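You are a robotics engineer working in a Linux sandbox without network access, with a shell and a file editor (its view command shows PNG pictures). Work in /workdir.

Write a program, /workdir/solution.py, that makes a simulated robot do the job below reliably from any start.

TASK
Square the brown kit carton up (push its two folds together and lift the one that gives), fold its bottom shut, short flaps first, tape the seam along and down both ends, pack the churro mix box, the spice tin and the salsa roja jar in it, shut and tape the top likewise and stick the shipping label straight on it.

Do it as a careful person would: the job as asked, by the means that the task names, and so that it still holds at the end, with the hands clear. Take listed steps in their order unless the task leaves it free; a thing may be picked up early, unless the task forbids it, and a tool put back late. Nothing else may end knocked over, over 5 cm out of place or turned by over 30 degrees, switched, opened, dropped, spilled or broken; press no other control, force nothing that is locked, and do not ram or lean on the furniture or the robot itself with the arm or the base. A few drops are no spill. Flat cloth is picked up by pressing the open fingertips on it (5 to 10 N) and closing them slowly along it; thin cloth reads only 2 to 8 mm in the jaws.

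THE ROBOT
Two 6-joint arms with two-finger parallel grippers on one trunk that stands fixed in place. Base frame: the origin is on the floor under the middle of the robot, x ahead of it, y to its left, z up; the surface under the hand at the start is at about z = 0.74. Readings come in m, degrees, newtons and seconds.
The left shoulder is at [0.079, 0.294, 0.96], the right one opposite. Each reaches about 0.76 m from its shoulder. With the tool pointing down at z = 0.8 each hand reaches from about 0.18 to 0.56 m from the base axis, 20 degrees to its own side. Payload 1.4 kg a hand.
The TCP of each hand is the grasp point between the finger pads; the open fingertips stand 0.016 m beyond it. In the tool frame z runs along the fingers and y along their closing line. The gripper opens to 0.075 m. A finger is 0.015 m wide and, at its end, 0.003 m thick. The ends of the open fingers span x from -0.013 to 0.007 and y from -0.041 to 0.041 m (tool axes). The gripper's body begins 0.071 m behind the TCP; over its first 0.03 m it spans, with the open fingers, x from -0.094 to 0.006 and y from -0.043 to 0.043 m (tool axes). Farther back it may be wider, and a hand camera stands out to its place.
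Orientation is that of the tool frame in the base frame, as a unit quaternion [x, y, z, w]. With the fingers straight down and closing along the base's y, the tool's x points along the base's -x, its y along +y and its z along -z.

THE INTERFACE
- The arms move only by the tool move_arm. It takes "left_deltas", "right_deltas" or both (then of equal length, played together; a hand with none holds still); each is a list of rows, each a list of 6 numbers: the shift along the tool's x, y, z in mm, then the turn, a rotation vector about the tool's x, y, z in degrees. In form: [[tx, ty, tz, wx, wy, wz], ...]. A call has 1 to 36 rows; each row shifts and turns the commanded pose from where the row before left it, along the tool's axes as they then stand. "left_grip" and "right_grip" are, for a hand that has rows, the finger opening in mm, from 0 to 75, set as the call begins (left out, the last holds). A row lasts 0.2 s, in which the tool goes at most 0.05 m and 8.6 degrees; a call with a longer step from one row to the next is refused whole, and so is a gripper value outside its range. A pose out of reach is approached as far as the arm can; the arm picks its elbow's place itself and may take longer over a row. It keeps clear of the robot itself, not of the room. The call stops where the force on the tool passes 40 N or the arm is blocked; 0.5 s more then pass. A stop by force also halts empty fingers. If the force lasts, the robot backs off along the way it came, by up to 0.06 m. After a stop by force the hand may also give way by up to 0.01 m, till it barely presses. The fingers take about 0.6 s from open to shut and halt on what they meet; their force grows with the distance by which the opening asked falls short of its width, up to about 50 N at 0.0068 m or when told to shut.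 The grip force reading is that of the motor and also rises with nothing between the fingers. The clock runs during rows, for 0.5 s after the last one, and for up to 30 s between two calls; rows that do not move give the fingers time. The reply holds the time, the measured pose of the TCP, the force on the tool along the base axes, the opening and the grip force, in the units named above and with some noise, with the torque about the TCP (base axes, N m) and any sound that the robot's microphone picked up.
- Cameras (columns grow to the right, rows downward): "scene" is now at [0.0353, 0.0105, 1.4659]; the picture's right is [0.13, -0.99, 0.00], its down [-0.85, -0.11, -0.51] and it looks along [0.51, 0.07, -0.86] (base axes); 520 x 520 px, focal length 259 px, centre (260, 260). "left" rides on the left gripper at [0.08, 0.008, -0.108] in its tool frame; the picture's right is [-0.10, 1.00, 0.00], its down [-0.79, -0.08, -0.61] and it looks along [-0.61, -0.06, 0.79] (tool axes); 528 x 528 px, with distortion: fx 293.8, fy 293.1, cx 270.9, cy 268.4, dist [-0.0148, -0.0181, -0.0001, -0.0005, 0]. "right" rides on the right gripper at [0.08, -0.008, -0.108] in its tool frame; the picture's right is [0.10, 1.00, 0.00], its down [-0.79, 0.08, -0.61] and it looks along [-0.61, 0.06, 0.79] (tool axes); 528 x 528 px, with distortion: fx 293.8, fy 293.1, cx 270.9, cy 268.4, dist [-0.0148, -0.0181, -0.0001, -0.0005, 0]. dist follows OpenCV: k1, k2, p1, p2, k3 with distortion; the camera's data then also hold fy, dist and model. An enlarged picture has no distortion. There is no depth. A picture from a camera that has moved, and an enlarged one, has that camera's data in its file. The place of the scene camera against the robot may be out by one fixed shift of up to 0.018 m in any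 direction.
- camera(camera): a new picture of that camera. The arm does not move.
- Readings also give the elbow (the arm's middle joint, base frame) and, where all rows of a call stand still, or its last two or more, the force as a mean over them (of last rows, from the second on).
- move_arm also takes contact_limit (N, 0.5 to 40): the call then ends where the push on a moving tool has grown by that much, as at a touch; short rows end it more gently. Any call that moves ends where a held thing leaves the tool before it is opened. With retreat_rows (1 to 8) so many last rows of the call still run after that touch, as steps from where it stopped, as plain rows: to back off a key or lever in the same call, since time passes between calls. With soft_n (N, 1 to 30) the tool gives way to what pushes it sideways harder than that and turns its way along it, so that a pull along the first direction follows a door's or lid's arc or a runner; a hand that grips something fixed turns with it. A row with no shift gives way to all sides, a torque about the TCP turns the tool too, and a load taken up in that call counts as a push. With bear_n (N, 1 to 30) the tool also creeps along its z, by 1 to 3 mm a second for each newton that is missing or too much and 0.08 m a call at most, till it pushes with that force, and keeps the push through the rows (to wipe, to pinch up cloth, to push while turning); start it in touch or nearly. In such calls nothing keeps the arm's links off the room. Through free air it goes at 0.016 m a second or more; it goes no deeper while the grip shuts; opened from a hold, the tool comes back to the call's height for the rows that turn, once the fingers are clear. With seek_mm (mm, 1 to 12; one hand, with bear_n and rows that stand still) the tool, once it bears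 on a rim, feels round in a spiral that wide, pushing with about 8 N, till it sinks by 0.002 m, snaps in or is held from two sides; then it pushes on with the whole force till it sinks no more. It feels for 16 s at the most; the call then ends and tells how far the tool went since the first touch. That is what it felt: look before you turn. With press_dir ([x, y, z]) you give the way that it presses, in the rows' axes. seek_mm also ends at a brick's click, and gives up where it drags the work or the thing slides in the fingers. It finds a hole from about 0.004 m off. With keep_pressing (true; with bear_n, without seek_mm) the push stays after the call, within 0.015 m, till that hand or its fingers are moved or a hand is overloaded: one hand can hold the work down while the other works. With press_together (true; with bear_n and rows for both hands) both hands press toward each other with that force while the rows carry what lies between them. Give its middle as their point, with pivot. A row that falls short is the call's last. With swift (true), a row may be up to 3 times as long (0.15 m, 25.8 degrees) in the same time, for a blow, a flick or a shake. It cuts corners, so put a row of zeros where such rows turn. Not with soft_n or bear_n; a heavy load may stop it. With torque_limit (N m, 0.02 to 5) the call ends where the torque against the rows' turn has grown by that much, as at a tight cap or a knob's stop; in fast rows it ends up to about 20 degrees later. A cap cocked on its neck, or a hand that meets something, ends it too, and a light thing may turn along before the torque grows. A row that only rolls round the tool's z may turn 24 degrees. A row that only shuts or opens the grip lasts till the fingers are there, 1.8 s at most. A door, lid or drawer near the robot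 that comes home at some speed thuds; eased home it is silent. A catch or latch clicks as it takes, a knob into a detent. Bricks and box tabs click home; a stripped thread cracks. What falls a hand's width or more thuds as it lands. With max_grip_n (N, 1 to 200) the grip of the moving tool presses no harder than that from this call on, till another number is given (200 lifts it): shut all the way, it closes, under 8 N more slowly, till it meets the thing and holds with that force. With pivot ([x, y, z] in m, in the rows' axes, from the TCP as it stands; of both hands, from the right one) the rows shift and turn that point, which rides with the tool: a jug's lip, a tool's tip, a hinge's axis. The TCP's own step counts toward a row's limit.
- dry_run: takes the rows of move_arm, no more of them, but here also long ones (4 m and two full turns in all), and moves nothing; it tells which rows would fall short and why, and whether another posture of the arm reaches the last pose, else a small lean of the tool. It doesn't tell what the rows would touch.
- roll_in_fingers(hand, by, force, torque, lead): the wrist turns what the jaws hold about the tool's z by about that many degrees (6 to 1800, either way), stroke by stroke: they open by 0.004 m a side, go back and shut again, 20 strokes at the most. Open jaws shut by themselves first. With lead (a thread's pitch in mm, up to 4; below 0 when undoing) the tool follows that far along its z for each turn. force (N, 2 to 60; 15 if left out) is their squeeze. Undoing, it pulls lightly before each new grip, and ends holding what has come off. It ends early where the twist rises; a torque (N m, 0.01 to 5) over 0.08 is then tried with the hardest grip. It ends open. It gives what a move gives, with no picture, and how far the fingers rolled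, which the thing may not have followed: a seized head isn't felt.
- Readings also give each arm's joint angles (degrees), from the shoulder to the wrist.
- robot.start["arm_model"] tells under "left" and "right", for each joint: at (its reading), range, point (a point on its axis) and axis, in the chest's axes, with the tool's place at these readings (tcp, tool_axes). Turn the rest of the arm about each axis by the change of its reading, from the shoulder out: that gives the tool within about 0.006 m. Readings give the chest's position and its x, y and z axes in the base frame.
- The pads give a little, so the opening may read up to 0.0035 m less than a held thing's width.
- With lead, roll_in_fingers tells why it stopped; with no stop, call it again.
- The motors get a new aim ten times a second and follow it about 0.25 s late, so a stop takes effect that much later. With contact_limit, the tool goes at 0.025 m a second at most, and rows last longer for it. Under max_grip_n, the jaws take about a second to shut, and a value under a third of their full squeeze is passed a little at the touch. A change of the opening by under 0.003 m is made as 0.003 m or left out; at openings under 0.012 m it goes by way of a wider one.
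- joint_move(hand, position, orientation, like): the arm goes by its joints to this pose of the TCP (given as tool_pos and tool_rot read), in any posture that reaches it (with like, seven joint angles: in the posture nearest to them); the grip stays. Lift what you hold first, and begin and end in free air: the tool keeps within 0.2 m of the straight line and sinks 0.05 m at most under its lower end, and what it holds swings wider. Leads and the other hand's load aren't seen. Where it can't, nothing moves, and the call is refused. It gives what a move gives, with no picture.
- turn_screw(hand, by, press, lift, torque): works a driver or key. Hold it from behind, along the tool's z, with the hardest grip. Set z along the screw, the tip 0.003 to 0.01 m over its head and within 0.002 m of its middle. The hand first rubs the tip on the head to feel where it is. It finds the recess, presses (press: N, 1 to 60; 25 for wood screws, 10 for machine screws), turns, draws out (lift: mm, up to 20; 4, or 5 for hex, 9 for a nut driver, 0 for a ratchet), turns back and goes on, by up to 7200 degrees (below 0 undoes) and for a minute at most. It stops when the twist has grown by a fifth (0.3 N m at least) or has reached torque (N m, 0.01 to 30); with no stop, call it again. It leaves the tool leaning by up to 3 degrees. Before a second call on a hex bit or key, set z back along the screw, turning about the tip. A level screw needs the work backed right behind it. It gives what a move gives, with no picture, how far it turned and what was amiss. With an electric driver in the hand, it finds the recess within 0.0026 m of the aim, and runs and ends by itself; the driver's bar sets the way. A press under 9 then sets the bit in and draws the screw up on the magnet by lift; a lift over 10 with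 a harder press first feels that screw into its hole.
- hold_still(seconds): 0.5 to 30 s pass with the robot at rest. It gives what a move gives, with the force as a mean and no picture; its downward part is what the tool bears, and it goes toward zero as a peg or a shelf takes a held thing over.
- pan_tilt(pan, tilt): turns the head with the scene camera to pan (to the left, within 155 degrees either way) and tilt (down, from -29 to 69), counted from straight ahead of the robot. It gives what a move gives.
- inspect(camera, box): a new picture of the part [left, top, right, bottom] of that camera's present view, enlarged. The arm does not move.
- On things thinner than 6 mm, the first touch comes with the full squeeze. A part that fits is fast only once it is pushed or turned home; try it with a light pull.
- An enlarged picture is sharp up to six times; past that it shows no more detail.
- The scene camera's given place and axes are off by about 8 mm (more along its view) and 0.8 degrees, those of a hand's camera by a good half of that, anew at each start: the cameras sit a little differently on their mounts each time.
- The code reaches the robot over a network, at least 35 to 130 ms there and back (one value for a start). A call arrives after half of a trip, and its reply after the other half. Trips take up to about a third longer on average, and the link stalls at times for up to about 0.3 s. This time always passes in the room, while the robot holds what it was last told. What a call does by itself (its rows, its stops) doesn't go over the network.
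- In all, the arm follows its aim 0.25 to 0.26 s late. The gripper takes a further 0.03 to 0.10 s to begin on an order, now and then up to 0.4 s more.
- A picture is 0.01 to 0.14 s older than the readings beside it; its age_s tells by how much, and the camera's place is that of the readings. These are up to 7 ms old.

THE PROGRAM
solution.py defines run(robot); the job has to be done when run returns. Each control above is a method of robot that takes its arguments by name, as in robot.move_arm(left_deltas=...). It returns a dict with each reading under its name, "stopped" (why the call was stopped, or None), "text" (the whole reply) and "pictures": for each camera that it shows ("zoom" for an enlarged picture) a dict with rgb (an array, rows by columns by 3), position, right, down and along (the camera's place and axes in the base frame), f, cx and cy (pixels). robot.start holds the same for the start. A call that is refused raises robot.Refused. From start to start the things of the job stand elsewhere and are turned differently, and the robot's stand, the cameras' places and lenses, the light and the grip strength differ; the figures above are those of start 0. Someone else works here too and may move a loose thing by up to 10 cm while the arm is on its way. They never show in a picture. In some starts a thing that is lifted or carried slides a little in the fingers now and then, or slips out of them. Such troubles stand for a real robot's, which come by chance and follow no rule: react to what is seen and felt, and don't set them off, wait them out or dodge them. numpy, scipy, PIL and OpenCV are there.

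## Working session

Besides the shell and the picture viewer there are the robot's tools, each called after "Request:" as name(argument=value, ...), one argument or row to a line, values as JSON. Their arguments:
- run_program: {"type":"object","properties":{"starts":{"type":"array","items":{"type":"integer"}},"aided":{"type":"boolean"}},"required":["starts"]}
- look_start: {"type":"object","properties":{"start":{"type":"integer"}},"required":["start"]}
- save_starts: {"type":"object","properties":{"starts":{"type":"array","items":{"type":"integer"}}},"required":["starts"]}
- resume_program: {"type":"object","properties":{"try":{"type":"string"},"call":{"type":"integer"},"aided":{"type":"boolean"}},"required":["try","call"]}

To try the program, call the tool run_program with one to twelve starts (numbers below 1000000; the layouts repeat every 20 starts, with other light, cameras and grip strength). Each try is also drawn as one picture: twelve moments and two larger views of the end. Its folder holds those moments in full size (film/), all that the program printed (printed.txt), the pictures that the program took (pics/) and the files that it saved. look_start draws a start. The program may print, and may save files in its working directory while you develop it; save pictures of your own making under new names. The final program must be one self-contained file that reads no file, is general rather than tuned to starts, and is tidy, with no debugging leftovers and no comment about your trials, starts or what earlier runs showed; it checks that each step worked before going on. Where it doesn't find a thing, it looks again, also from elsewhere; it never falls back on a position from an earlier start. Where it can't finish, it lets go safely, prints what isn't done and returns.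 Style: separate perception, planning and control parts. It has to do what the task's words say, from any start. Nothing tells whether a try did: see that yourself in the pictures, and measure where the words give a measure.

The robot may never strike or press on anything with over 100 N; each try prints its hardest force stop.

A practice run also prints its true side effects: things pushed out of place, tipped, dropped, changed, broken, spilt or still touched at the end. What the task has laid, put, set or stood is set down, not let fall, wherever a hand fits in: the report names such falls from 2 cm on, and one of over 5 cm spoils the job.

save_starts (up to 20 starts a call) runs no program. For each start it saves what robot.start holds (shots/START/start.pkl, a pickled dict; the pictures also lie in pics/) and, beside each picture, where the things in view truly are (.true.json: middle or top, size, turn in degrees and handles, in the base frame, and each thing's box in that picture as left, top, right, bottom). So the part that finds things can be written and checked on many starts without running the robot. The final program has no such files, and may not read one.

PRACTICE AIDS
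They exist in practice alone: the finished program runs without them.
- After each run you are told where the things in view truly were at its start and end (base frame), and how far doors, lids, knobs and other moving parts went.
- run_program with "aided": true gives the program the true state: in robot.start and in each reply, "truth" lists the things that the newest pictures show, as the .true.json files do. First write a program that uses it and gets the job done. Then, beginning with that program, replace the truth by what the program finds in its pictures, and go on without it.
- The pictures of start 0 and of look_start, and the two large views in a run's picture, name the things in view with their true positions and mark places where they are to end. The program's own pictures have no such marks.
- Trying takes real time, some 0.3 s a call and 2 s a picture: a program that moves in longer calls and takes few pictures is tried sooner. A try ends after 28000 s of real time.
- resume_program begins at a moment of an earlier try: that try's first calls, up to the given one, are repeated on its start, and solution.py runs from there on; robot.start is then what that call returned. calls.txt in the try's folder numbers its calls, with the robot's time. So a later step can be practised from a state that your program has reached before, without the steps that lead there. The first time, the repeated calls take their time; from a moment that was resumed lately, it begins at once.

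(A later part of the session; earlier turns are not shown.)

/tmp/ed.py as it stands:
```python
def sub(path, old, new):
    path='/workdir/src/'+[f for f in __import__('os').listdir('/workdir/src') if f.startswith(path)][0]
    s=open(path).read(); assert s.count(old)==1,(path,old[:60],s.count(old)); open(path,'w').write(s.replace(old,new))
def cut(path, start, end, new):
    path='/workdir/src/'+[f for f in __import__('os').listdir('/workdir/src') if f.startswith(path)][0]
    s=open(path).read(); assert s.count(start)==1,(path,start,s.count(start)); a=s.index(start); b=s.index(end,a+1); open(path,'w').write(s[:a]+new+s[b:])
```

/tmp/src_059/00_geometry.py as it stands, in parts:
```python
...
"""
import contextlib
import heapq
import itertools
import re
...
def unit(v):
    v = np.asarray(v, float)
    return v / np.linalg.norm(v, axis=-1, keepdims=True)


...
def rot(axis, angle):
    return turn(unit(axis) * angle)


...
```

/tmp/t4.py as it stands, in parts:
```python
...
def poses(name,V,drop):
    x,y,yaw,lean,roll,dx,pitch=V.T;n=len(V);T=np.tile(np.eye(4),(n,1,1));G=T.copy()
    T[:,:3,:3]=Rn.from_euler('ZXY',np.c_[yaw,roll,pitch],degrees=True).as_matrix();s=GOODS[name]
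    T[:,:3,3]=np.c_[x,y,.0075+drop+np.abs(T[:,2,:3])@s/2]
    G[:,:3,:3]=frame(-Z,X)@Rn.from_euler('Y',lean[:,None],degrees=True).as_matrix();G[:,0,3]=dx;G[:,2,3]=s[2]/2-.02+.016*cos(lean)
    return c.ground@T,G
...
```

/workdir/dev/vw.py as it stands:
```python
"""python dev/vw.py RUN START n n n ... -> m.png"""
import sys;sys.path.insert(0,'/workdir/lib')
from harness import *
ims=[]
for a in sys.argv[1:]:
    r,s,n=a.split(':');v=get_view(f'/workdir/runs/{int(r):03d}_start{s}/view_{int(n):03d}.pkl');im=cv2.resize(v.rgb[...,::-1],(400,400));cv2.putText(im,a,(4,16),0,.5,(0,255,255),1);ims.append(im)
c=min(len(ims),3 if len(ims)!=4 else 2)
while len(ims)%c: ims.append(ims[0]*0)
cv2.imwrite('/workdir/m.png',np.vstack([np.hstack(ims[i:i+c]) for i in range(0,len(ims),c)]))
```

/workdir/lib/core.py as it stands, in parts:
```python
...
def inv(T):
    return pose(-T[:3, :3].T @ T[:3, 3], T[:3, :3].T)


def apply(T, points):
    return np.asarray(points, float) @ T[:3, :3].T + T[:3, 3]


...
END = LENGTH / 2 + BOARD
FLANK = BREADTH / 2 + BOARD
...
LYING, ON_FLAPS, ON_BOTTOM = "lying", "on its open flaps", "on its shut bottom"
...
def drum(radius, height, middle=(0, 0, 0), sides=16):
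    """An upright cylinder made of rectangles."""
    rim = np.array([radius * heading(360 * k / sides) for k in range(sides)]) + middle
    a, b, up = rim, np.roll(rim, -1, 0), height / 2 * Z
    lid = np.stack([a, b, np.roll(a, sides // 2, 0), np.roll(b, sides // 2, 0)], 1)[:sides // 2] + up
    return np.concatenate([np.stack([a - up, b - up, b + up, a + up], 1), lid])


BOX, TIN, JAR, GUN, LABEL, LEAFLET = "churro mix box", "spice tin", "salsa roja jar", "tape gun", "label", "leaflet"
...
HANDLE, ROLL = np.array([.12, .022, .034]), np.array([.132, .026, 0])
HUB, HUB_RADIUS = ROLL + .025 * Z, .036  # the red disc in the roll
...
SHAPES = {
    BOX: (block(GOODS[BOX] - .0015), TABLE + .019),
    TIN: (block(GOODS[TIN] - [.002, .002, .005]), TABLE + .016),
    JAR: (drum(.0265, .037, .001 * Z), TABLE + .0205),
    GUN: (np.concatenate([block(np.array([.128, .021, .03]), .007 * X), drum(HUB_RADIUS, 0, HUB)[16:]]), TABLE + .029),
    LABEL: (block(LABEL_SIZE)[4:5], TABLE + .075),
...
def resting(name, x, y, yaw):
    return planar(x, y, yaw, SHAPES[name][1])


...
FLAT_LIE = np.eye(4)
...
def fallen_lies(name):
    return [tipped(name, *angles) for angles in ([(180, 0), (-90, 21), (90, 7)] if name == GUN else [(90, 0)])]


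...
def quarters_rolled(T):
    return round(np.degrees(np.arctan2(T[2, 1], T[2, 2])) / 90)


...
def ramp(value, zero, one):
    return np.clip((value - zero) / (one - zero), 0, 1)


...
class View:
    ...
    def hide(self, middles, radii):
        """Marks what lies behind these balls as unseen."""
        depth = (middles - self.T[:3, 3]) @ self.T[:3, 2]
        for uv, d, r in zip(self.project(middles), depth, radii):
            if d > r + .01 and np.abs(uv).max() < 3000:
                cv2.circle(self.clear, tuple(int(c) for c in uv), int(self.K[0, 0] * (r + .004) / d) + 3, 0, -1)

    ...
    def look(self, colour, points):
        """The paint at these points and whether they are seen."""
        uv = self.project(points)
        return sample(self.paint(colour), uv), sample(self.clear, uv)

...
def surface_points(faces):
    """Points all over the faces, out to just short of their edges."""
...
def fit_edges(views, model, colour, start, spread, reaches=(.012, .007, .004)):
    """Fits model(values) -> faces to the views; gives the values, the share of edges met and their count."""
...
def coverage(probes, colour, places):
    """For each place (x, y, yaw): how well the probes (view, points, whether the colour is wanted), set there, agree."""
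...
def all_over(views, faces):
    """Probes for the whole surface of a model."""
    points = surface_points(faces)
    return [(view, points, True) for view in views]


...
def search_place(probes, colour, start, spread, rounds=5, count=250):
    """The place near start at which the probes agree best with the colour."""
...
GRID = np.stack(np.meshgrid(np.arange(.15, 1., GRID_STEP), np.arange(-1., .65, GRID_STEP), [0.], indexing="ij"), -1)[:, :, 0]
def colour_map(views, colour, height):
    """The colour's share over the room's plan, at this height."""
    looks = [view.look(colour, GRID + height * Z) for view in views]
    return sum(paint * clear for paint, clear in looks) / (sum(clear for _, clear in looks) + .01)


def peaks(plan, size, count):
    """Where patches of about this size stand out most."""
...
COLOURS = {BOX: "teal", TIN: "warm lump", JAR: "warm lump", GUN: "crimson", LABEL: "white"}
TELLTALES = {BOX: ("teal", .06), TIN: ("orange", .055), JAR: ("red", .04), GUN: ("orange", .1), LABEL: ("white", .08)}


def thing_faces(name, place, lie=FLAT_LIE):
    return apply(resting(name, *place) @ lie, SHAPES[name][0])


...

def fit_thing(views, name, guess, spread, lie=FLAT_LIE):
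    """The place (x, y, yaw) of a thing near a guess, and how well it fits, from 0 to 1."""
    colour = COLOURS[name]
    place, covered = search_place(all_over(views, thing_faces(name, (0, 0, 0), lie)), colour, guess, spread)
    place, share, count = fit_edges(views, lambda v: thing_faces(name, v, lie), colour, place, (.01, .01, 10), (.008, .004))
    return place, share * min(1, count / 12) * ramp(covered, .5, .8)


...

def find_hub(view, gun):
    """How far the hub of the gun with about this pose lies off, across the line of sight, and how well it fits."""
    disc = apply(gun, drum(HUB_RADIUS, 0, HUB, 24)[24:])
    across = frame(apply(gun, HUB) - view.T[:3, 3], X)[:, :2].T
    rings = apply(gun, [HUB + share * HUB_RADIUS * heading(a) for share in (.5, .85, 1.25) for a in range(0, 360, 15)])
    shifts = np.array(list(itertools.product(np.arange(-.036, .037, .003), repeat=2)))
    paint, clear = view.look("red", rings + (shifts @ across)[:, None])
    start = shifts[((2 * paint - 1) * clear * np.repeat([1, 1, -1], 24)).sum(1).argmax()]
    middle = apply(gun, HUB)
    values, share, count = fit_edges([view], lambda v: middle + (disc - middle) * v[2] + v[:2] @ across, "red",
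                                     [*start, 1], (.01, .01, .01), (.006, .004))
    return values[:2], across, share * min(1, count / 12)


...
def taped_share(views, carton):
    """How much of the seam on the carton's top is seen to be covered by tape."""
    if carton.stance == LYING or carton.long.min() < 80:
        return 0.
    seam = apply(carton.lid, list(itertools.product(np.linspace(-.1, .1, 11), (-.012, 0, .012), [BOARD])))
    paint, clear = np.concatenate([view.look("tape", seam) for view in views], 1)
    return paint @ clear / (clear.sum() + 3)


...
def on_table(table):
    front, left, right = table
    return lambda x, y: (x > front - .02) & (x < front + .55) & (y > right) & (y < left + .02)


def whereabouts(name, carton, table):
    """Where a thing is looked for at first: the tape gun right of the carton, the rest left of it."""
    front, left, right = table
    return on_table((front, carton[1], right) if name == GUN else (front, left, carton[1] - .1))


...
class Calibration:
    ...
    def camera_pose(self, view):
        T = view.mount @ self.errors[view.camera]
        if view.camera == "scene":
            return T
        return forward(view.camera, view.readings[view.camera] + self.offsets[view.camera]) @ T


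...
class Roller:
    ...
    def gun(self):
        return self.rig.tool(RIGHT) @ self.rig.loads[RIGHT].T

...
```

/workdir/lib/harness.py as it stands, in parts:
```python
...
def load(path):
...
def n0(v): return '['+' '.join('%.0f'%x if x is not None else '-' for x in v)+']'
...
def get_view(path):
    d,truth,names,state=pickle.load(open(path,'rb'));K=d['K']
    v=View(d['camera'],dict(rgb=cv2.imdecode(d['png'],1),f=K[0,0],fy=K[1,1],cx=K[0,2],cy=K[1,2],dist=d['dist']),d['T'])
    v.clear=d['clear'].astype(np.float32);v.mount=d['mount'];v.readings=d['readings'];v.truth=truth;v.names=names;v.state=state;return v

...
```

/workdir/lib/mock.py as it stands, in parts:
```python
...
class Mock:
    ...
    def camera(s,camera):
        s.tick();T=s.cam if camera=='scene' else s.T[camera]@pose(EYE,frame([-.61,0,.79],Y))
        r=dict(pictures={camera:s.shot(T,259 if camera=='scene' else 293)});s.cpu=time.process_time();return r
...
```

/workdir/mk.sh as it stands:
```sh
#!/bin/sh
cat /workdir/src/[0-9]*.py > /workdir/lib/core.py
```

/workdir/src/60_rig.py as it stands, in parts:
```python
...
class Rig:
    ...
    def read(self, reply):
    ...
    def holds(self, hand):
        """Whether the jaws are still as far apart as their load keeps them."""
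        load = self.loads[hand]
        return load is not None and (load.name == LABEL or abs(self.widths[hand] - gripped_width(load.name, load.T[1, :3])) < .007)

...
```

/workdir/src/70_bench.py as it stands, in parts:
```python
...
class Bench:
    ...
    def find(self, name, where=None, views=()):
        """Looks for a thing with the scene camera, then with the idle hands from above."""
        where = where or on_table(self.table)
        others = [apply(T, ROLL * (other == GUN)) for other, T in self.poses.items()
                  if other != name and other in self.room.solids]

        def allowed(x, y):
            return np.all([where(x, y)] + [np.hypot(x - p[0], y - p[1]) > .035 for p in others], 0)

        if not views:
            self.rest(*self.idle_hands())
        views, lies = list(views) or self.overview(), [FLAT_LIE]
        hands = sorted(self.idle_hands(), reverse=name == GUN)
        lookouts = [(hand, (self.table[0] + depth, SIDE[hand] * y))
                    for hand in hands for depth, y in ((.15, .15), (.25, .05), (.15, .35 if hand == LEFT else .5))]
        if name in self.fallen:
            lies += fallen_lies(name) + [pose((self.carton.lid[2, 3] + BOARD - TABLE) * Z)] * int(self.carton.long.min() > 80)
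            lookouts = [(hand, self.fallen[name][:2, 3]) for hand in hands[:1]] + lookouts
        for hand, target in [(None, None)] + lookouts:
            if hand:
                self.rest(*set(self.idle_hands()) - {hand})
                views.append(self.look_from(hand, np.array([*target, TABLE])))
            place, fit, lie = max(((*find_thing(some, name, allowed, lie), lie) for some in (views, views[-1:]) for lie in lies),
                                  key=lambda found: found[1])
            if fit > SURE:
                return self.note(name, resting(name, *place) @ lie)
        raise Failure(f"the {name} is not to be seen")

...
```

View /workdir/m.png

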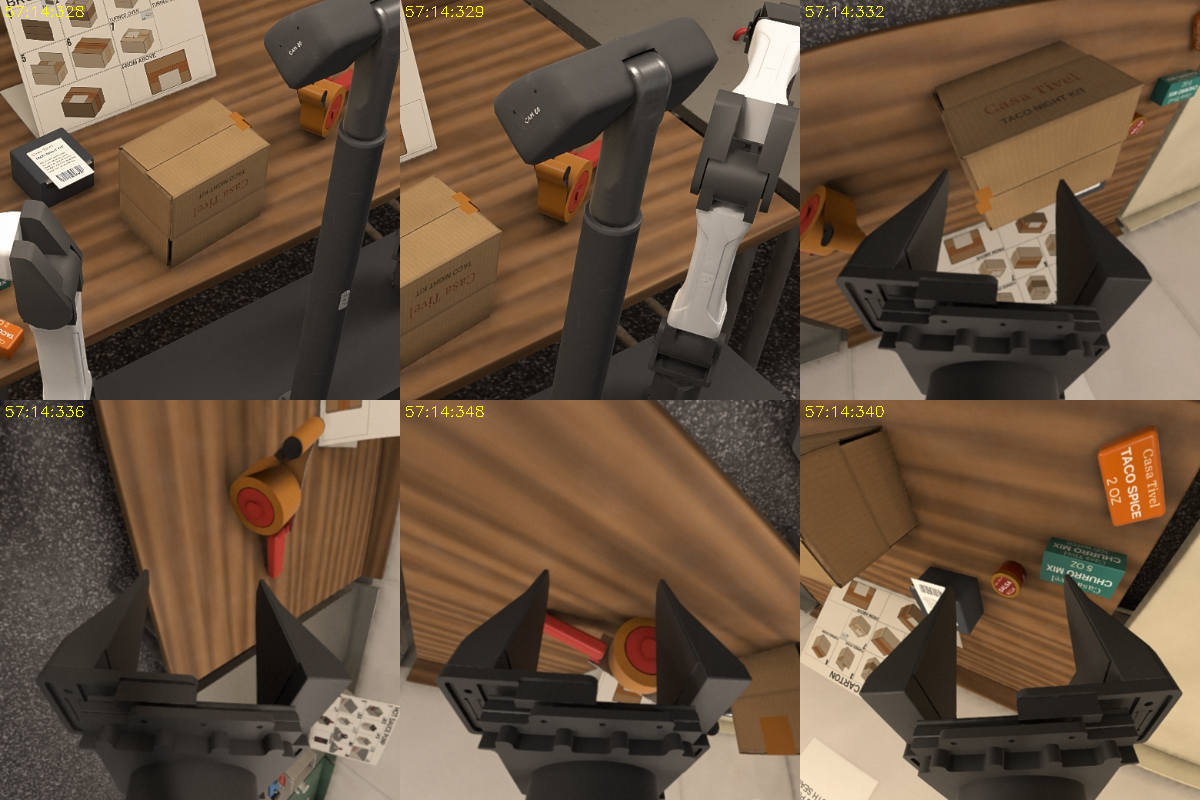

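```bash
cd /workdir; cat > /tmp/v2.py <<'E'
import sys,glob,pickle;sys.path.insert(0,'/workdir/lib')
from harness import *
def survey(d):
    b,n,t=pickle.load(open(d+'/ck_0.pkl','rb'));vs=[]
    for f in sorted(glob.glob(d+'/view_*.pkl')):
        if int(f[-7:-4])<=n:
            v=get_view(f);v.T=b.rig.calibration.camera_pose(v);vs.append(v)
    return b,vs,t
if __name__=='__main__':
  seen=set()
  for d in sorted(glob.glob('/workdir/runs/05[579]_start*'))[::-1]:
    s=d.split('start')[1]
    if s in seen or not os.path.exists(d+'/ck_0.pkl'): continue
    seen.add(s)
    try: b,vs,t=survey(d)
    except Exception as e: print(s,e);continue
    out=''
    for name in (TIN,JAR):
        pts=apply(b.poses[name],surface_points(SHAPES[name][0]))
        for c in('orange','red'):
            r=[]
            for v in vs:
                p,cl=v.look(c,pts)
                if cl.mean()>.8: r.append(p@cl/cl.sum())
            out+=f" {name[:5]} {c} {n0(np.percentile(r,[0,25,50,100])*100) if r else None}"
    print(s,out)
E
python /tmp/v2.py
```

```text
9  spice orange [19 63 65 75] spice red [0 0 0 0] salsa orange [7 7 7 7] salsa red [26 26 26 26]
8  spice orange [37 38 38 39] spice red [1 1 1 1] salsa orange [3 4 5 7] salsa red [18 21 24 24]
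6  spice orange [42 49 50 57] spice red [0 0 0 1] salsa orange [7 7 13 20] salsa red [1 2 15 28]
5  spice orange [52 54 56 56] spice red [0 0 0 0] salsa orange [8 9 9 10] salsa red [14 18 22 22]
31  spice orange [41 42 42 45] spice red [1 1 1 3] salsa orange [4 5 7 16] salsa red [15 20 24 29]
27  spice orange [51 51 51 51] spice red [1 1 1 1] salsa orange [3 5 6 17] salsa red [11 18 20 25]
23  spice orange [19 37 60 65] spice red [1 1 1 2] salsa orange [11 11 11 11] salsa red [19 19 19 19]
20  spice orange [31 31 31 31] spice red [10 10 10 10] salsa orange [22 22 22 22] salsa red [6 6 6 6]
16  spice orange [29 30 32 37] spice red [0 0 0 0] salsa orange [6 6 6 6] salsa red [22 22 22 22]
14  spice orange [31 48 50 62] spice red [0 0 0 1] salsa orange [17 17 17 17] salsa red [3 5 8 14]
13  spice orange [35 40 45 63] spice red [0 0 0 0] salsa orange [5 8 11 17] salsa red [8 12 16 24]
10  spice orange [30 35 45 71] spice red [0 1 1 1] salsa orange [6 7 7 8] salsa red [8 12 15 22]
4  spice orange [32 36 41 51] spice red [0 0 1 1] salsa orange [7 7 7 7] salsa red [31 31 31 31]
2  spice orange [24 30 42 52] spice red [0 0 0 0] salsa orange [9 9 9 9] salsa red [14 14 14 14]
17  spice orange [40 43 45 51] spice red [0 0 1 1] salsa orange [6 6 6 6] salsa red [24 24 24 24]
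1  spice orange [54 64 65 68] spice red [0 0 0 1] salsa orange [15 19 23 31] salsa red [3 8 14 25]
7  spice orange [41 42 43 44] spice red [0 0 0 0] salsa orange [5 7 8 14] salsa red [9 11 19 23]
3  spice orange [14 26 49 68] spice red [0 0 0 1] salsa orange [9 9 9 9] salsa red [21 21 21 21]
19  spice orange [20 27 33 46] spice red [0 0 0 0] salsa orange [3 5 5 9] salsa red [11 11 13 26]
18  spice orange [50 52 55 56] spice red [0 0 0 1] salsa orange [11 13 15 20] salsa red [14 16 17 20]
15  spice orange [37 40 41 56] spice red [0 0 1 2] salsa orange [0 3 6 12] salsa red [2 7 11 20]
12  spice orange [45 45 45 45] spice red [0 0 0 0] salsa orange [2 7 9 16] salsa red [4 17 23 28]
11  spice orange [39 44 45 58] spice red [0 0 0 1] salsa orange [0 2 5 12] salsa red [6 13 24 31]
0  spice orange [52 53 56 67] spice red [0 0 0 0] salsa orange [8 9 11 14] salsa red [7 11 15 23]
```

```bash
cd /workdir; head -30 runs/059_start20/log.txt | cut -c1-200; python dev/vw.py 59:20:11 59:20:12 59:20:17 59:20:21 59:20:24 59:20:27 2>&1 | tail -1; ls runs/059_start20/view_0[0-3]*; cat src/40_calibration.py
```

```text
[7 10s] FAIL _run_code/whole/survey/travel the right hand does not arrive
[31 35s]  confirm churr True [444 203 -158] [11 -4 -1]
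[31 35s]  confirm tape  True [342 -420 -0] [-0 -0 -0]
[31 35s]  confirm label True [589 167 -99] [7 -8 -2]
[31 35s]  confirm salsa found [502 366 -92] [8 -20 0]
[31 35s]  confirm spice found [506 383 -102] [207 257 53]
[31 35s] DONE 0 finding the things
[34 71s]  confirm tape  True [346 -422 -1] [4 -2 -1]
[43 82s]  confirm tape  True [425 -674 15] [10 -3 0]
[46 88s]  see slide_flat/expect_carton 0.85 lying [377 -82 -74] c2 [0 0 0 0] err [6 -2 -1] c2 [0 -0 0 0]
[49 96s]  see square_up/slide_flat 0.74 lying [430 -111 -102] c2 [0 0 0 0] err [6 -3 -0] c2 [0 -0 0 0]
[52 100s]  see break_open/expect_carton 0.86 lying [430 -110 -102] c2 [0 0 0 0] err [6 -2 -0] c2 [0 -0 0 0]
[60 120s]  see square_up/square 0.58 lying [437 -59 -103] c75 [0 0 0 0] err [15 32 -1] c89 [0 -0 0 0]
[60 120s] FAIL _run_code/whole/square_up/square the carton does not stay square
[65 128s]  see whole/recover 0.61 lying [425 -93 -102] c90 [0 0 0 0] err [3 -2 -0] c89 [0 -0 0 0]
[65 128s] DONE 1 squaring the carton
[68 136s]  see lead/expect_carton 0.60 lying [426 -95 -102] c90 [0 0 0 0] err [4 -4 -0] c89 [0 -0 0 0]
[74 145s]  see roll_up/lead 0.38 on its op [392 -48 -69] c90 [0 0 0 0] err [8 -2 -2] c86 [0 -0 1 0]
[76 150s]  see roll_up/lead 0.65 on its op [388 -49 -67] c94 [0 0 0 0] err [4 -3 -0] c86 [0 -0 1 0]
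[76 150s] DONE 2 standing it bottom up
[79 153s]  confirm tape  True [424 -673 15] [9 -2 0]
[88 164s]  confirm tape  True [302 -671 15] [11 -2 -1]
[91 169s]  see crease/expect_carton 0.59 on its op [396 -59 -68] c93 [0 0 0 0] err [12 -13 -1] c86 [0 -0 1 0]
[98 181s]  see fold_short_flaps/crease 0.60 on its op [398 -52 -63] c94 [27 0 0 0] err [9 -5 1] c86 [-1 -0 1 26]
[100 184s]  see crease/expect_carton 0.71 on its op [397 -53 -64] c94 [27 0 0 0] err [7 -5 -0] c86 [-1 -0 1 26]
[107 196s]  see fold_short_flaps/crease 0.74 on its op [391 -56 -61] c93 [27 27 0 0] err [7 -6 -1] c87 [-1 28 0 26]
[110 201s]  see overbend_short_flaps/expect_carton 0.11 on its op [386 -54 -62] c92 [27 27 0 0] err [2 -3 -2] c87 [-1 28 0 26]
[119 220s]  see fold_short_flaps/overbend_short_flaps 0.16 on its op [379 -60 -67] c89 [90 90 0 0] err [-5 -8 -7] c87 [-1 100 0 99]
[121 224s]  see fold_short_flaps/overbend_short_flaps 0.60 on its op [391 -57 -61] c93 [90 90 0 0] err [6 -5 -1] c87 [-1 100 0 99]
[124 229s]  see lead/expect_carton 0.44 on its op [388 -52 -62] c98 [90 90 0 0] err [4 -0 -2] c87 [-1 100 0 99]
runs/059_start20/view_002.pkl
runs/059_start20/view_003.pkl
runs/059_start20/view_004.pkl
runs/059_start20/view_011.pkl
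runs/059_start20/view_012.pkl
runs/059_start20/view_013.pkl
runs/059_start20/view_017.pkl
runs/059_start20/view_018.pkl
runs/059_start20/view_021.pkl
runs/059_start20/view_022.pkl
runs/059_start20/view_024.pkl
runs/059_start20/view_025.pkl
runs/059_start20/view_027.pkl
runs/059_start20/view_028.pkl
runs/059_start20/view_030.pkl
runs/059_start20/view_031.pkl
runs/059_start20/view_034.pkl


# ======================================================================================
# Perception: calibration of the arms and cameras on the things on the table
# ======================================================================================

SEEN_TIP = np.array([.003, .0398, .016])  # the point of an open finger's outline, in the tool frame


def nudge(values):
    return pose(values[:3], turn(values[3:]))


def softened(misfit, scale):
    """A misfit that counts less and less beyond the scale."""
    return np.sign(misfit) * scale * np.sqrt(np.log1p((misfit / scale) ** 2))


class Calibration:
    """By how much the joints' readings and the cameras' given poses are off."""

    SPREAD = np.r_[[.01] * 3, [.55] * 3, ([.6] * 3 + [1.6] * 3 + [.004] * 3 + [.35] * 3) * 2]

    def __init__(self, values=np.zeros(30)):
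        self.values = values
        self.offsets = {LEFT: values[6:12], RIGHT: values[18:24]}
        self.errors = {"scene": nudge(values[:6]), LEFT: nudge(values[12:18]), RIGHT: nudge(values[24:30])}

    def camera_pose(self, view):
        T = view.mount @ self.errors[view.camera]
        if view.camera == "scene":
            return T
        return forward(view.camera, view.readings[view.camera] + self.offsets[view.camera]) @ T


def find_fingertips(views):
    """The two pixels at which the open fingers of a hand end, from that hand's views."""
    view, zoom, half = views[0], 4, 26
    tips = []
    for finger in (-1, 1):
        guess = view.project(apply(view.T @ inv(view.mount), SEEN_TIP * [1, finger, 1]))
        u, v = guess.astype(int) - half
        crops = np.array([w.rgb[v:v + 2 * half, u:u + 2 * half, 0] for w in views], np.float32)
        crops /= np.median(crops[:, :half // 2], axis=(1, 2))[:, None, None]
        crop = cv2.resize(np.percentile(crops, 65, axis=0), None, fx=zoom, fy=zoom, interpolation=cv2.INTER_CUBIC)
        level = (np.percentile(crop, 4) + np.median(crop[:half * zoom // 2])) / 2
        _, labels, stats, _ = cv2.connectedComponentsWithStats((crop < level).astype(np.uint8))
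        rows, columns = np.nonzero(labels == 1 + stats[1:, cv2.CC_STAT_AREA].argmax())
        tips.append([u + (columns[rows <= rows.min() + zoom].mean() + .5) / zoom, v + rows.min() / zoom])
    return np.array(tips)


def align_view(view, place):
    """Turns and shifts a view until the flat carton at this place lies on its image."""
    def outline(margin):
        corners = np.array([(-.11 - margin, -.124 - margin, .009), (.258 + margin, -.124 - margin, .009),
                            (.258 + margin, .124 + margin, .009), (-.11 - margin, .124 + margin, .009)])
        ring = np.concatenate([np.linspace(corners[k - 1], corners[k], 12) for k in range(4)])
        return apply(planar(*place, TABLE), ring)

    points = np.concatenate([outline(m) for m in (-.005, -.015, -.035, .005, .015, .035)])
    signs = np.repeat([1, -1], len(points) // 2)
    eye, random = view.T[:3, 3], np.random.default_rng(0)
    best, spread = np.zeros(3), 8.
    for _ in range(5):
        turns = np.vstack([best, best + random.uniform(-spread, spread, (300, 3))])
        paint, clear = view.look("card", points + np.cross(np.radians(turns)[:, None], points - eye))
        best, spread = turns[((paint - .5) * clear * signs).sum(1).argmax()], spread * .4
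    view.T = pose(eye, turn(-best) @ view.T[:3, :3])


def calibrate(views, carton, things):
    """Fits joint offsets, camera poses and the places of all things to the edges in all views."""
    names = list(things)
    models = [(flat_carton_faces, "card")] + [(lambda v, n=n: thing_faces(n, v), COLOURS[n]) for n in names]
    start = np.r_[np.zeros(30), carton, np.ravel([things[n] for n in names])]
    spread = np.r_[Calibration.SPREAD, [.05, .05, 10] * len(models)]
    by_hand = {hand: [view for view in views if view.camera == hand] for hand in HANDS}
    tips = {hand: find_fingertips(by_hand[hand]) for hand in HANDS}
    for view in by_hand[LEFT] + by_hand[RIGHT]:
        align_view(view, carton)

    def set_views(values):
        calibration = Calibration(values[:30])
        for view in views:
            view.T = calibration.camera_pose(view)
        return calibration, [model(place) for (model, _), place in zip(models, values[30:].reshape(-1, 3))]

    def misfit(values):
        calibration, faces = set_views(values)
        off = []
        for hand, (view, *_) in by_hand.items():
            tool = view.T @ inv(view.mount @ calibration.errors[hand])
            off.append(view.project(apply(tool, SEEN_TIP * [[1, -1, 1], [1, 1, 1]])) - tips[hand])
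        return np.concatenate([e.misfit(faces[k]) for k, e in edges]), np.ravel(off)

    def cost(values):
        on_edges, on_tips = misfit(values)
        return np.r_[.15 * softened(on_edges, soft), softened(on_tips, 4), (values - start) / spread]

    values = start.copy()
    for stage, (reach, soft) in enumerate(((.014, 8), (.01, 4), (.014, 6), (.007, 2), (.004, 1.2))):
        places, count = values[30:].reshape(-1, 3), 1 if stage < 2 else len(models)
        if stage == 2:
            for k, name in enumerate(names, 1):
                places[k] = fit_thing(views, name, places[k], (.04, .04, 10))[0]
        edges = [(k, Edges(view, model(places[k]), colour, reach))
                 for k, (model, colour) in enumerate(models[:count]) for view in views]
        edges = [(k, e) for k, e in edges if len(e.found) > 5]
        values = least_squares(cost, values, x_scale=spread, max_nfev=5).x
        calibration, _ = set_views(values)
    places = values[30:].reshape(-1, 3)
    share = np.mean(np.abs(misfit(values)[0]) < 2)
    return calibration, places[0], dict(zip(names, places[1:])), share
```

View /workdir/m.png

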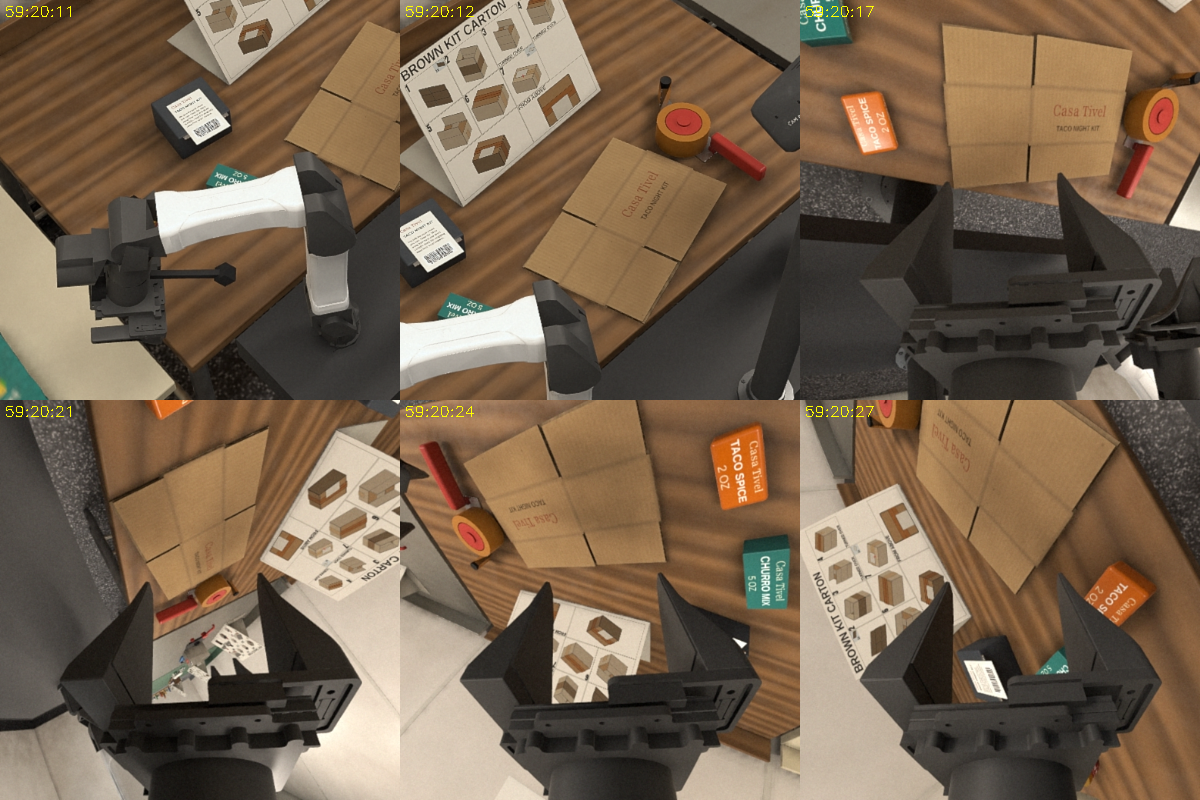

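```bash
cd /workdir; head -22 src/00_geometry.py; python - <<'E'
exec(open('/tmp/ed.py').read())
cut('35','TELLTALES = ','\n\ndef thing_faces','''TELLTALES = {BOX: ("teal", .06), TIN: ("orange", .055), JAR: ("red", .04), GUN: ("crimson", .05), LABEL: ("white", .08)}
''')
cut('35','def fit_thing(','def find_hub','''def roll_masked(view, gun):
    """The view without the gun's roll, unless the hub in it faces the camera."""
    if unit(view.T[:3, 3] - apply(gun, HUB)) @ gun[:3, 2] < .3:
        view = copy.copy(view)
        view.clear = view.clear.copy()
        view.hide(apply(gun, [HUB]), [HUB_RADIUS + .008])
    return view


def shown(views, colour, points):
    """The share of a colour at those of the points that are seen."""
    paint, clear = np.concatenate([view.look(colour, points) for view in views], 1)
    return paint @ clear / (clear.sum() + .1 * len(points))


def likeness(views, name, place, lie):
    """Whether what fits the outline of a thing also has the marks that tell it from the others, from 0 to 1."""
    T = resting(name, *place) @ lie
    points = surface_points(thing_faces(name, place, lie)[:6])
    if name == TIN:
        return ramp(shown(views, "orange", points) - 2 * shown(views, "red", points), .1, .2)
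    if name == GUN:
        roll = apply(T, surface_points(drum(.05, .05, ROLL)))
        return ramp(shown(views, "crimson", points), .3, .55) * ramp(shown(views, "tape", roll) + shown(views, "crimson", roll), -.3, .7)
    return 1.


def fit_thing(views, name, guess, spread, lie=FLAT_LIE):
    """The place (x, y, yaw) of a thing near a guess, and how well it fits, from 0 to 1."""
    colour = COLOURS[name]
    if name == GUN:
        views = [roll_masked(view, resting(name, *guess) @ lie) for view in views]
    place, covered = search_place(all_over(views, thing_faces(name, (0, 0, 0), lie)), colour, guess, spread)
    place, share, count = fit_edges(views, lambda v: thing_faces(name, v, lie), colour, place, (.01, .01, 10), (.008, .004))
    return place, share * min(1, count / 12) * ramp(covered, .5, .8)


def gun_guess(views, spot, point, lie):
    """The gun's likeliest place if this point of it lies over the spot."""
    guesses = np.array([(*spot, yaw) - rot(Z, yaw) @ apply(lie, point) * [1, 1, 0] for yaw in range(-180, 180, 10)])
    handle, roll = thing_faces(GUN, (0, 0, 0), lie)[:6], apply(resting(GUN, 0, 0, 0) @ lie, drum(.05, .05, ROLL))
    scores = 2 * coverage(all_over(views, handle), "crimson", guesses)
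    return guesses[(scores + sum(coverage(all_over(views, roll), colour, guesses) for colour in ("tape", "crimson"))).argmax()]


def find_thing(views, name, allowed, lie=FLAT_LIE):
    """Looks for a thing wherever allowed(x, y) holds."""
    telltale, size = TELLTALES[name]
    best = None, 0
    for point in [0 * X] + [HUB] * (name == GUN):
        plan = colour_map(views, telltale, SHAPES[name][1] + apply(lie, point)[2]) * allowed(GRID[..., 0], GRID[..., 1])
        for spot in peaks(plan, size, 3):
            if name == GUN:
                guess, spread = gun_guess(views, spot, point, lie), (.03, .03, 15)
            else:
                guess, spread = (*spot, -90), (.02, .02, 0 if name == JAR and not quarters_rolled(lie) else 90)
            place, fit = fit_thing(views, name, guess, spread, lie)
            best = max(best, (place, fit * likeness(views, name, place, lie) * allowed(*place[:2])), key=lambda found: found[1])
    return best


''')
sub('35','''    paint, clear = np.concatenate([view.look("tape", seam) for view in views], 1)
    return paint @ clear / (clear.sum() + 3)''','''    return shown(views, "tape", seam)''')
sub('00','import contextlib\n','import contextlib\nimport copy\n')
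E
./mk.sh; cat > /tmp/v1.py <<'E'
import sys,time;sys.path.insert(0,'/workdir/lib')
from harness import *
def V(r,s,ns): return [get_view(f'/workdir/runs/{r:03d}_start{s}/view_{n:03d}.pkl') for n in ns]
def tp(v):
    g=v.truth['red tape gun'];return np.array([*g['handles'][0][:2],g['yaw']])
if __name__=='__main__':
  for r,s,ns in ((59,5,[605]),(59,5,[607,608,609]),(59,5,[611]),(59,5,[613]),(59,6,[207,208,209]),(59,6,[210]),(59,6,[213]),(59,6,[215]),(59,6,[207,208,209,213]),(57,14,[327,328,329]),(57,14,[336]),(57,14,[348]),(57,14,[327,328,329,336])):
    vs=V(r,s,ns);t=tp(vs[-1]);t0=time.time()
    print(s,ns,'%.2f'%fit_thing(vs,GUN,t,(.012,.012,8))[1],end=' | ')
    for lie in [FLAT_LIE]+fallen_lies(GUN):
        p,f=find_thing(vs,GUN,on_table((.2,.5,-.9)),lie);print(None if p is None else n0((p-t)*[1e3,1e3,1]),'%.2f'%f,end='   ')
    print('%.1fs'%(time.time()-t0))
E
python /tmp/v1.py
```

```text
"""Sets up, packs, tapes and labels the kit carton with two arms.

Lengths are in metres, angles in degrees, poses are 4 x 4 matrices in the base frame.
"""
import contextlib
import heapq
import itertools
import re

import cv2
import numpy as np
from scipy.optimize import least_squares
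from scipy.spatial.transform import Rotation

# ======================================================================================
# Geometry
# ======================================================================================

X, Y, Z = np.eye(3)
CORNERS = np.array(list(itertools.product((-1., 1.), repeat=3)))


5 [605] 1.00 | [-0 -3 -0] 0.93   [3 4 1] 0.29   [29 58 13] 0.35   [35 56 5] 0.27   2.1s
5 [607, 608, 609] 0.93 | [-6 1 0] 0.93   [-6 1 0] 0.76   [-6 5 14] 0.66   [-3 -9 5] 0.58   5.4s
5 [611] 0.86 | [2 -7 0] 0.79   [2 -7 -0] 0.80   [0 -5 23] 0.22   [13 -5 6] 0.51   2.4s
5 [613] 1.00 | [42 92 -177] 0.03   [38 48 19] 0.04   [47 112 -207] 0.03   [55 97 -197] 0.04   1.1s
6 [207, 208, 209] 0.77 | [-2 4 0] 0.59   [-1 6 1] 0.53   [3 10 9] 0.22   [-1 -12 6] 0.54   5.6s
6 [210] 0.65 | [-2 5 0] 0.48   [-1 5 1] 0.42   [-1 10 7] 0.21   [3 -5 7] 0.48   2.6s
6 [213] 0.96 | [-5 -1 1] 0.96   [2 13 1] 0.68   [-5 0 18] 0.31   [5 -1 8] 0.57   2.4s
6 [215] 0.69 | [29 136 -251] 0.01   [-49 133 -53] 0.03   [48 128 -236] 0.03   [58 115 -182] 0.03   1.4s
6 [207, 208, 209, 213] 0.78 | [-4 1 0] 0.71   [-2 5 1] 0.64   [2 8 8] 0.21   [4 -2 7] 0.53   8.2s
14 [327, 328, 329] 0.00 | None 0.00   None 0.00   None 0.00   None 0.00   0.5s
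14 [336] 0.09 | [-10 -4 -216] 0.19   [-15 -31 -37] 0.31   [-10 1 -3] 0.86   [4 -9 -222] 0.23   2.5s
14 [348] 0.36 | [14 43 -42] 0.52   [-33 162 -67] 0.25   [-7 3 -4] 0.80   [33 64 -32] 0.60   2.6s
14 [327, 328, 329, 336] 0.09 | [-6 22 -2] 0.09   [-15 -31 -37] 0.31   [-10 1 -3] 0.86   [7 18 -24] 0.23   8.2s
```

```bash
cd /workdir; python - <<'E'
exec(open('/tmp/ed.py').read())
sub('35','shown(views, "crimson", roll), -.3, .7)','shown(views, "crimson", roll), -.1, .8)')
cut('70','''        def allowed(x, y):''','''        if not views:''','''        def allowed(lie):
            def holds(x, y):
                along, across, _ = np.abs(apply(inv(self.carton.ground), np.stack([x, y, 0 * x], -1))).T
                boxed = (along < END + .01).T & (across < FLANK + .01).T & (self.carton.stance != LYING and lie[2, 3] < .05)
                return np.all([where(x, y), ~boxed] + [np.hypot(x - p[0], y - p[1]) > .04 for p in others], 0)
            return holds

''')
sub('70','''            place, fit, lie = max(((*find_thing(some, name, allowed, lie), lie) for some in (views, views[-1:]) for lie in lies),
                                  key=lambda found: found[1])
''','''            place, fit, lie = max(((*find_thing(some, name, allowed(lie), lie), lie) for some in (views, views[-1:]) for lie in lies),
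                                  key=lambda found: found[1] + .15 * (found[2] is FLAT_LIE))
''')
E
./mk.sh; python /tmp/v1.py; cat > /tmp/v3.py <<'E'
import sys;sys.path.insert(0,'/tmp')
from v2 import *
seen=set()
for d in sorted(glob.glob('/workdir/runs/05[579]_start*'))[::-1]:
    s=d.split('start')[1]
    if s in seen or not os.path.exists(d+'/ck_0.pkl') or hash(int(s))%2!=int(sys.argv[1]): continue
    seen.add(s);b,vs,t=survey(d);out=''
    for name in SHAPES:
        tt=t.get(TN[name]);tp=np.array((tt['handles'][0] if name==GUN else tt['centre'])[:2])
        for some in (vs[:3],vs):
            p,f=find_thing(some,name,whereabouts(name,b.carton.place,b.table))
            out+=(f" | {name[:3]}" if len(some)==3 else '')+(' --' if p is None else ' %.2f/%.0f'%(f,1e3*np.linalg.norm(p[:2]-tp)))
    print(s,out,flush=True)
E
python /tmp/v3.py 0 > /tmp/o0 & python /tmp/v3.py 1 > /tmp/o1; wait; cat /tmp/o0 /tmp/o1
```

```text
5 [605] 1.00 | [-0 -3 -0] 0.83   [3 4 1] 0.25   [29 58 13] 0.28   [35 56 5] 0.20   2.5s
5 [607, 608, 609] 0.93 | [-6 1 0] 0.90   [-6 1 0] 0.64   [-6 5 14] 0.57   [-3 -9 5] 0.47   6.3s
5 [611] 0.86 | [2 -7 0] 0.69   [2 -7 -0] 0.66   [0 -5 23] 0.14   [13 -5 6] 0.39   2.5s
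5 [613] 1.00 | [42 92 -177] 0.01   [38 48 19] 0.04   [47 112 -207] 0.01   [55 97 -197] 0.02   0.9s
6 [207, 208, 209] 0.77 | [-2 4 0] 0.48   [-1 6 1] 0.38   [3 10 9] 0.17   [-6 -3 21] 0.42   5.5s
6 [210] 0.65 | [-2 5 0] 0.39   [-1 5 1] 0.30   [-1 10 7] 0.17   [-7 -3 21] 0.35   2.3s
6 [213] 0.96 | [-5 -1 1] 0.96   [2 13 1] 0.59   [-5 0 18] 0.31   [5 -1 8] 0.46   1.9s
6 [215] 0.69 | [29 136 -251] 0.00   [-49 133 -53] 0.03   [48 128 -236] 0.01   [58 115 -182] 0.01   1.2s
6 [207, 208, 209, 213] 0.78 | [-4 1 0] 0.61   [-2 5 1] 0.51   [2 8 8] 0.18   [4 -2 7] 0.39   6.9s
14 [327, 328, 329] 0.00 | None 0.00   None 0.00   None 0.00   None 0.00   0.4s
14 [336] 0.09 | [-5 22 -2] 0.07   [-15 -31 -37] 0.30   [-10 1 -3] 0.86   [-3 -57 -26] 0.13   2.4s
14 [348] 0.36 | [14 43 -42] 0.43   [-33 162 -67] 0.23   [-7 3 -4] 0.73   [33 64 -32] 0.46   2.2s
14 [327, 328, 329, 336] 0.09 | [-6 22 -2] 0.07   [-15 -31 -37] 0.30   [-10 1 -3] 0.86   [7 18 -24] 0.18   5.7s
8  | chu 1.00/2 0.92/2 | spi 0.65/5 0.64/5 | sal 0.93/1 0.79/1 | tap 0.97/7 0.91/8 | lab 0.97/4 0.95/3
6  | chu 1.00/5 0.93/5 | spi 0.85/5 0.71/5 | sal 1.00/5 0.78/5 | tap 0.96/6 0.91/5 | lab 1.00/7 0.87/7
20  | chu 0.20/17 0.97/12 | spi -- 0.64/10 | sal -- 0.94/21 | tap 0.80/1 0.87/0 | lab 0.99/10 0.97/10
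16  | chu 1.00/8 0.84/8 | spi 1.00/10 0.80/10 | sal 1.00/8 0.91/9 | tap 0.97/7 0.87/7 | lab 1.00/11 0.82/10
14  | chu 0.80/9 0.72/9 | spi 0.76/7 0.66/10 | sal -- -- | tap 0.44/45 0.65/13 | lab 1.00/11 0.81/12
10  | chu 0.75/7 0.81/6 | spi 0.91/5 0.74/4 | sal 1.00/3 0.45/3 | tap 0.96/21 0.86/21 | lab 0.96/9 0.82/9
4  | chu 1.00/10 0.67/10 | spi 0.97/8 0.81/9 | sal 1.00/9 0.88/10 | tap 0.95/5 0.87/5 | lab 1.00/11 0.74/12
2  | chu 0.99/9 0.82/9 | spi 0.93/8 0.75/9 | sal 1.00/9 1.00/9 | tap 0.95/9 0.84/8 | lab 0.80/10 0.72/11
18  | chu 0.96/6 0.70/6 | spi 0.67/2 0.60/3 | sal 0.83/9 0.88/8 | tap 0.96/15 0.75/15 | lab 1.00/9 0.91/10
12  | chu 0.97/11 0.93/12 | spi 0.59/65 0.48/11 | sal 0.66/10 0.70/9 | tap 0.91/6 0.81/11 | lab 0.19/330 0.61/20
0  | chu 1.00/8 0.85/8 | spi 0.78/9 0.54/8 | sal 0.96/9 0.88/10 | tap 0.97/3 0.89/2 | lab 1.00/7 0.76/6
9  | chu 0.97/6 0.91/7 | spi 0.77/7 0.68/7 | sal 0.96/8 0.72/7 | tap 0.97/8 0.87/8 | lab 1.00/8 0.87/8
5  | chu 0.97/3 0.96/3 | spi 0.67/2 0.68/2 | sal 0.83/2 0.74/2 | tap 0.97/10 0.90/9 | lab 1.00/5 0.97/5
31  | chu 1.00/10 0.40/10 | spi 0.90/11 0.55/11 | sal 0.95/10 0.67/10 | tap 0.94/20 0.86/21 | lab 1.00/14 0.83/14
27  | chu 1.00/8 0.87/7 | spi 0.68/10 0.73/11 | sal 0.87/9 0.72/9 | tap 0.96/3 0.84/2 | lab 1.00/12 0.86/12
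23  | chu 0.59/10 0.67/9 | spi 0.38/10 0.51/7 | sal 0.93/12 0.93/12 | tap 0.97/17 0.91/18 | lab 1.00/14 0.98/14
13  | chu 0.94/6 0.83/6 | spi 0.81/8 0.79/8 | sal 0.93/6 0.91/6 | tap 0.91/9 0.74/10 | lab 1.00/9 0.79/10
17  | chu 0.97/4 0.97/4 | spi 0.69/3 0.68/8 | sal 0.92/3 0.83/4 | tap 0.97/12 0.93/12 | lab 0.98/6 0.78/7
1  | chu 1.00/8 0.91/8 | spi 0.56/6 0.52/8 | sal 0.81/8 0.58/8 | tap 0.96/16 0.88/16 | lab 1.00/9 0.80/9
7  | chu 0.02/21 0.52/4 | spi 0.71/7 0.62/5 | sal 0.94/4 0.77/5 | tap 0.94/5 0.92/4 | lab 0.95/5 0.86/5
3  | chu 0.97/11 0.84/11 | spi 0.75/11 0.71/10 | sal 0.93/10 0.97/10 | tap 0.97/15 0.85/16 | lab 0.99/13 0.76/13
19  | chu 0.96/2 0.86/2 | spi 0.95/2 0.89/2 | sal 0.94/3 0.78/4 | tap 0.92/5 0.93/5 | lab 0.98/2 0.70/2
15  | chu 0.94/12 0.74/14 | spi 0.70/10 0.77/13 | sal 0.88/13 0.31/12 | tap 0.96/13 0.80/13 | lab 1.00/15 0.76/15
11  | chu 1.00/10 0.86/11 | spi 0.72/10 0.83/9 | sal 0.86/8 0.71/7 | tap 0.91/19 0.76/19 | lab 1.00/13 0.83/13
```

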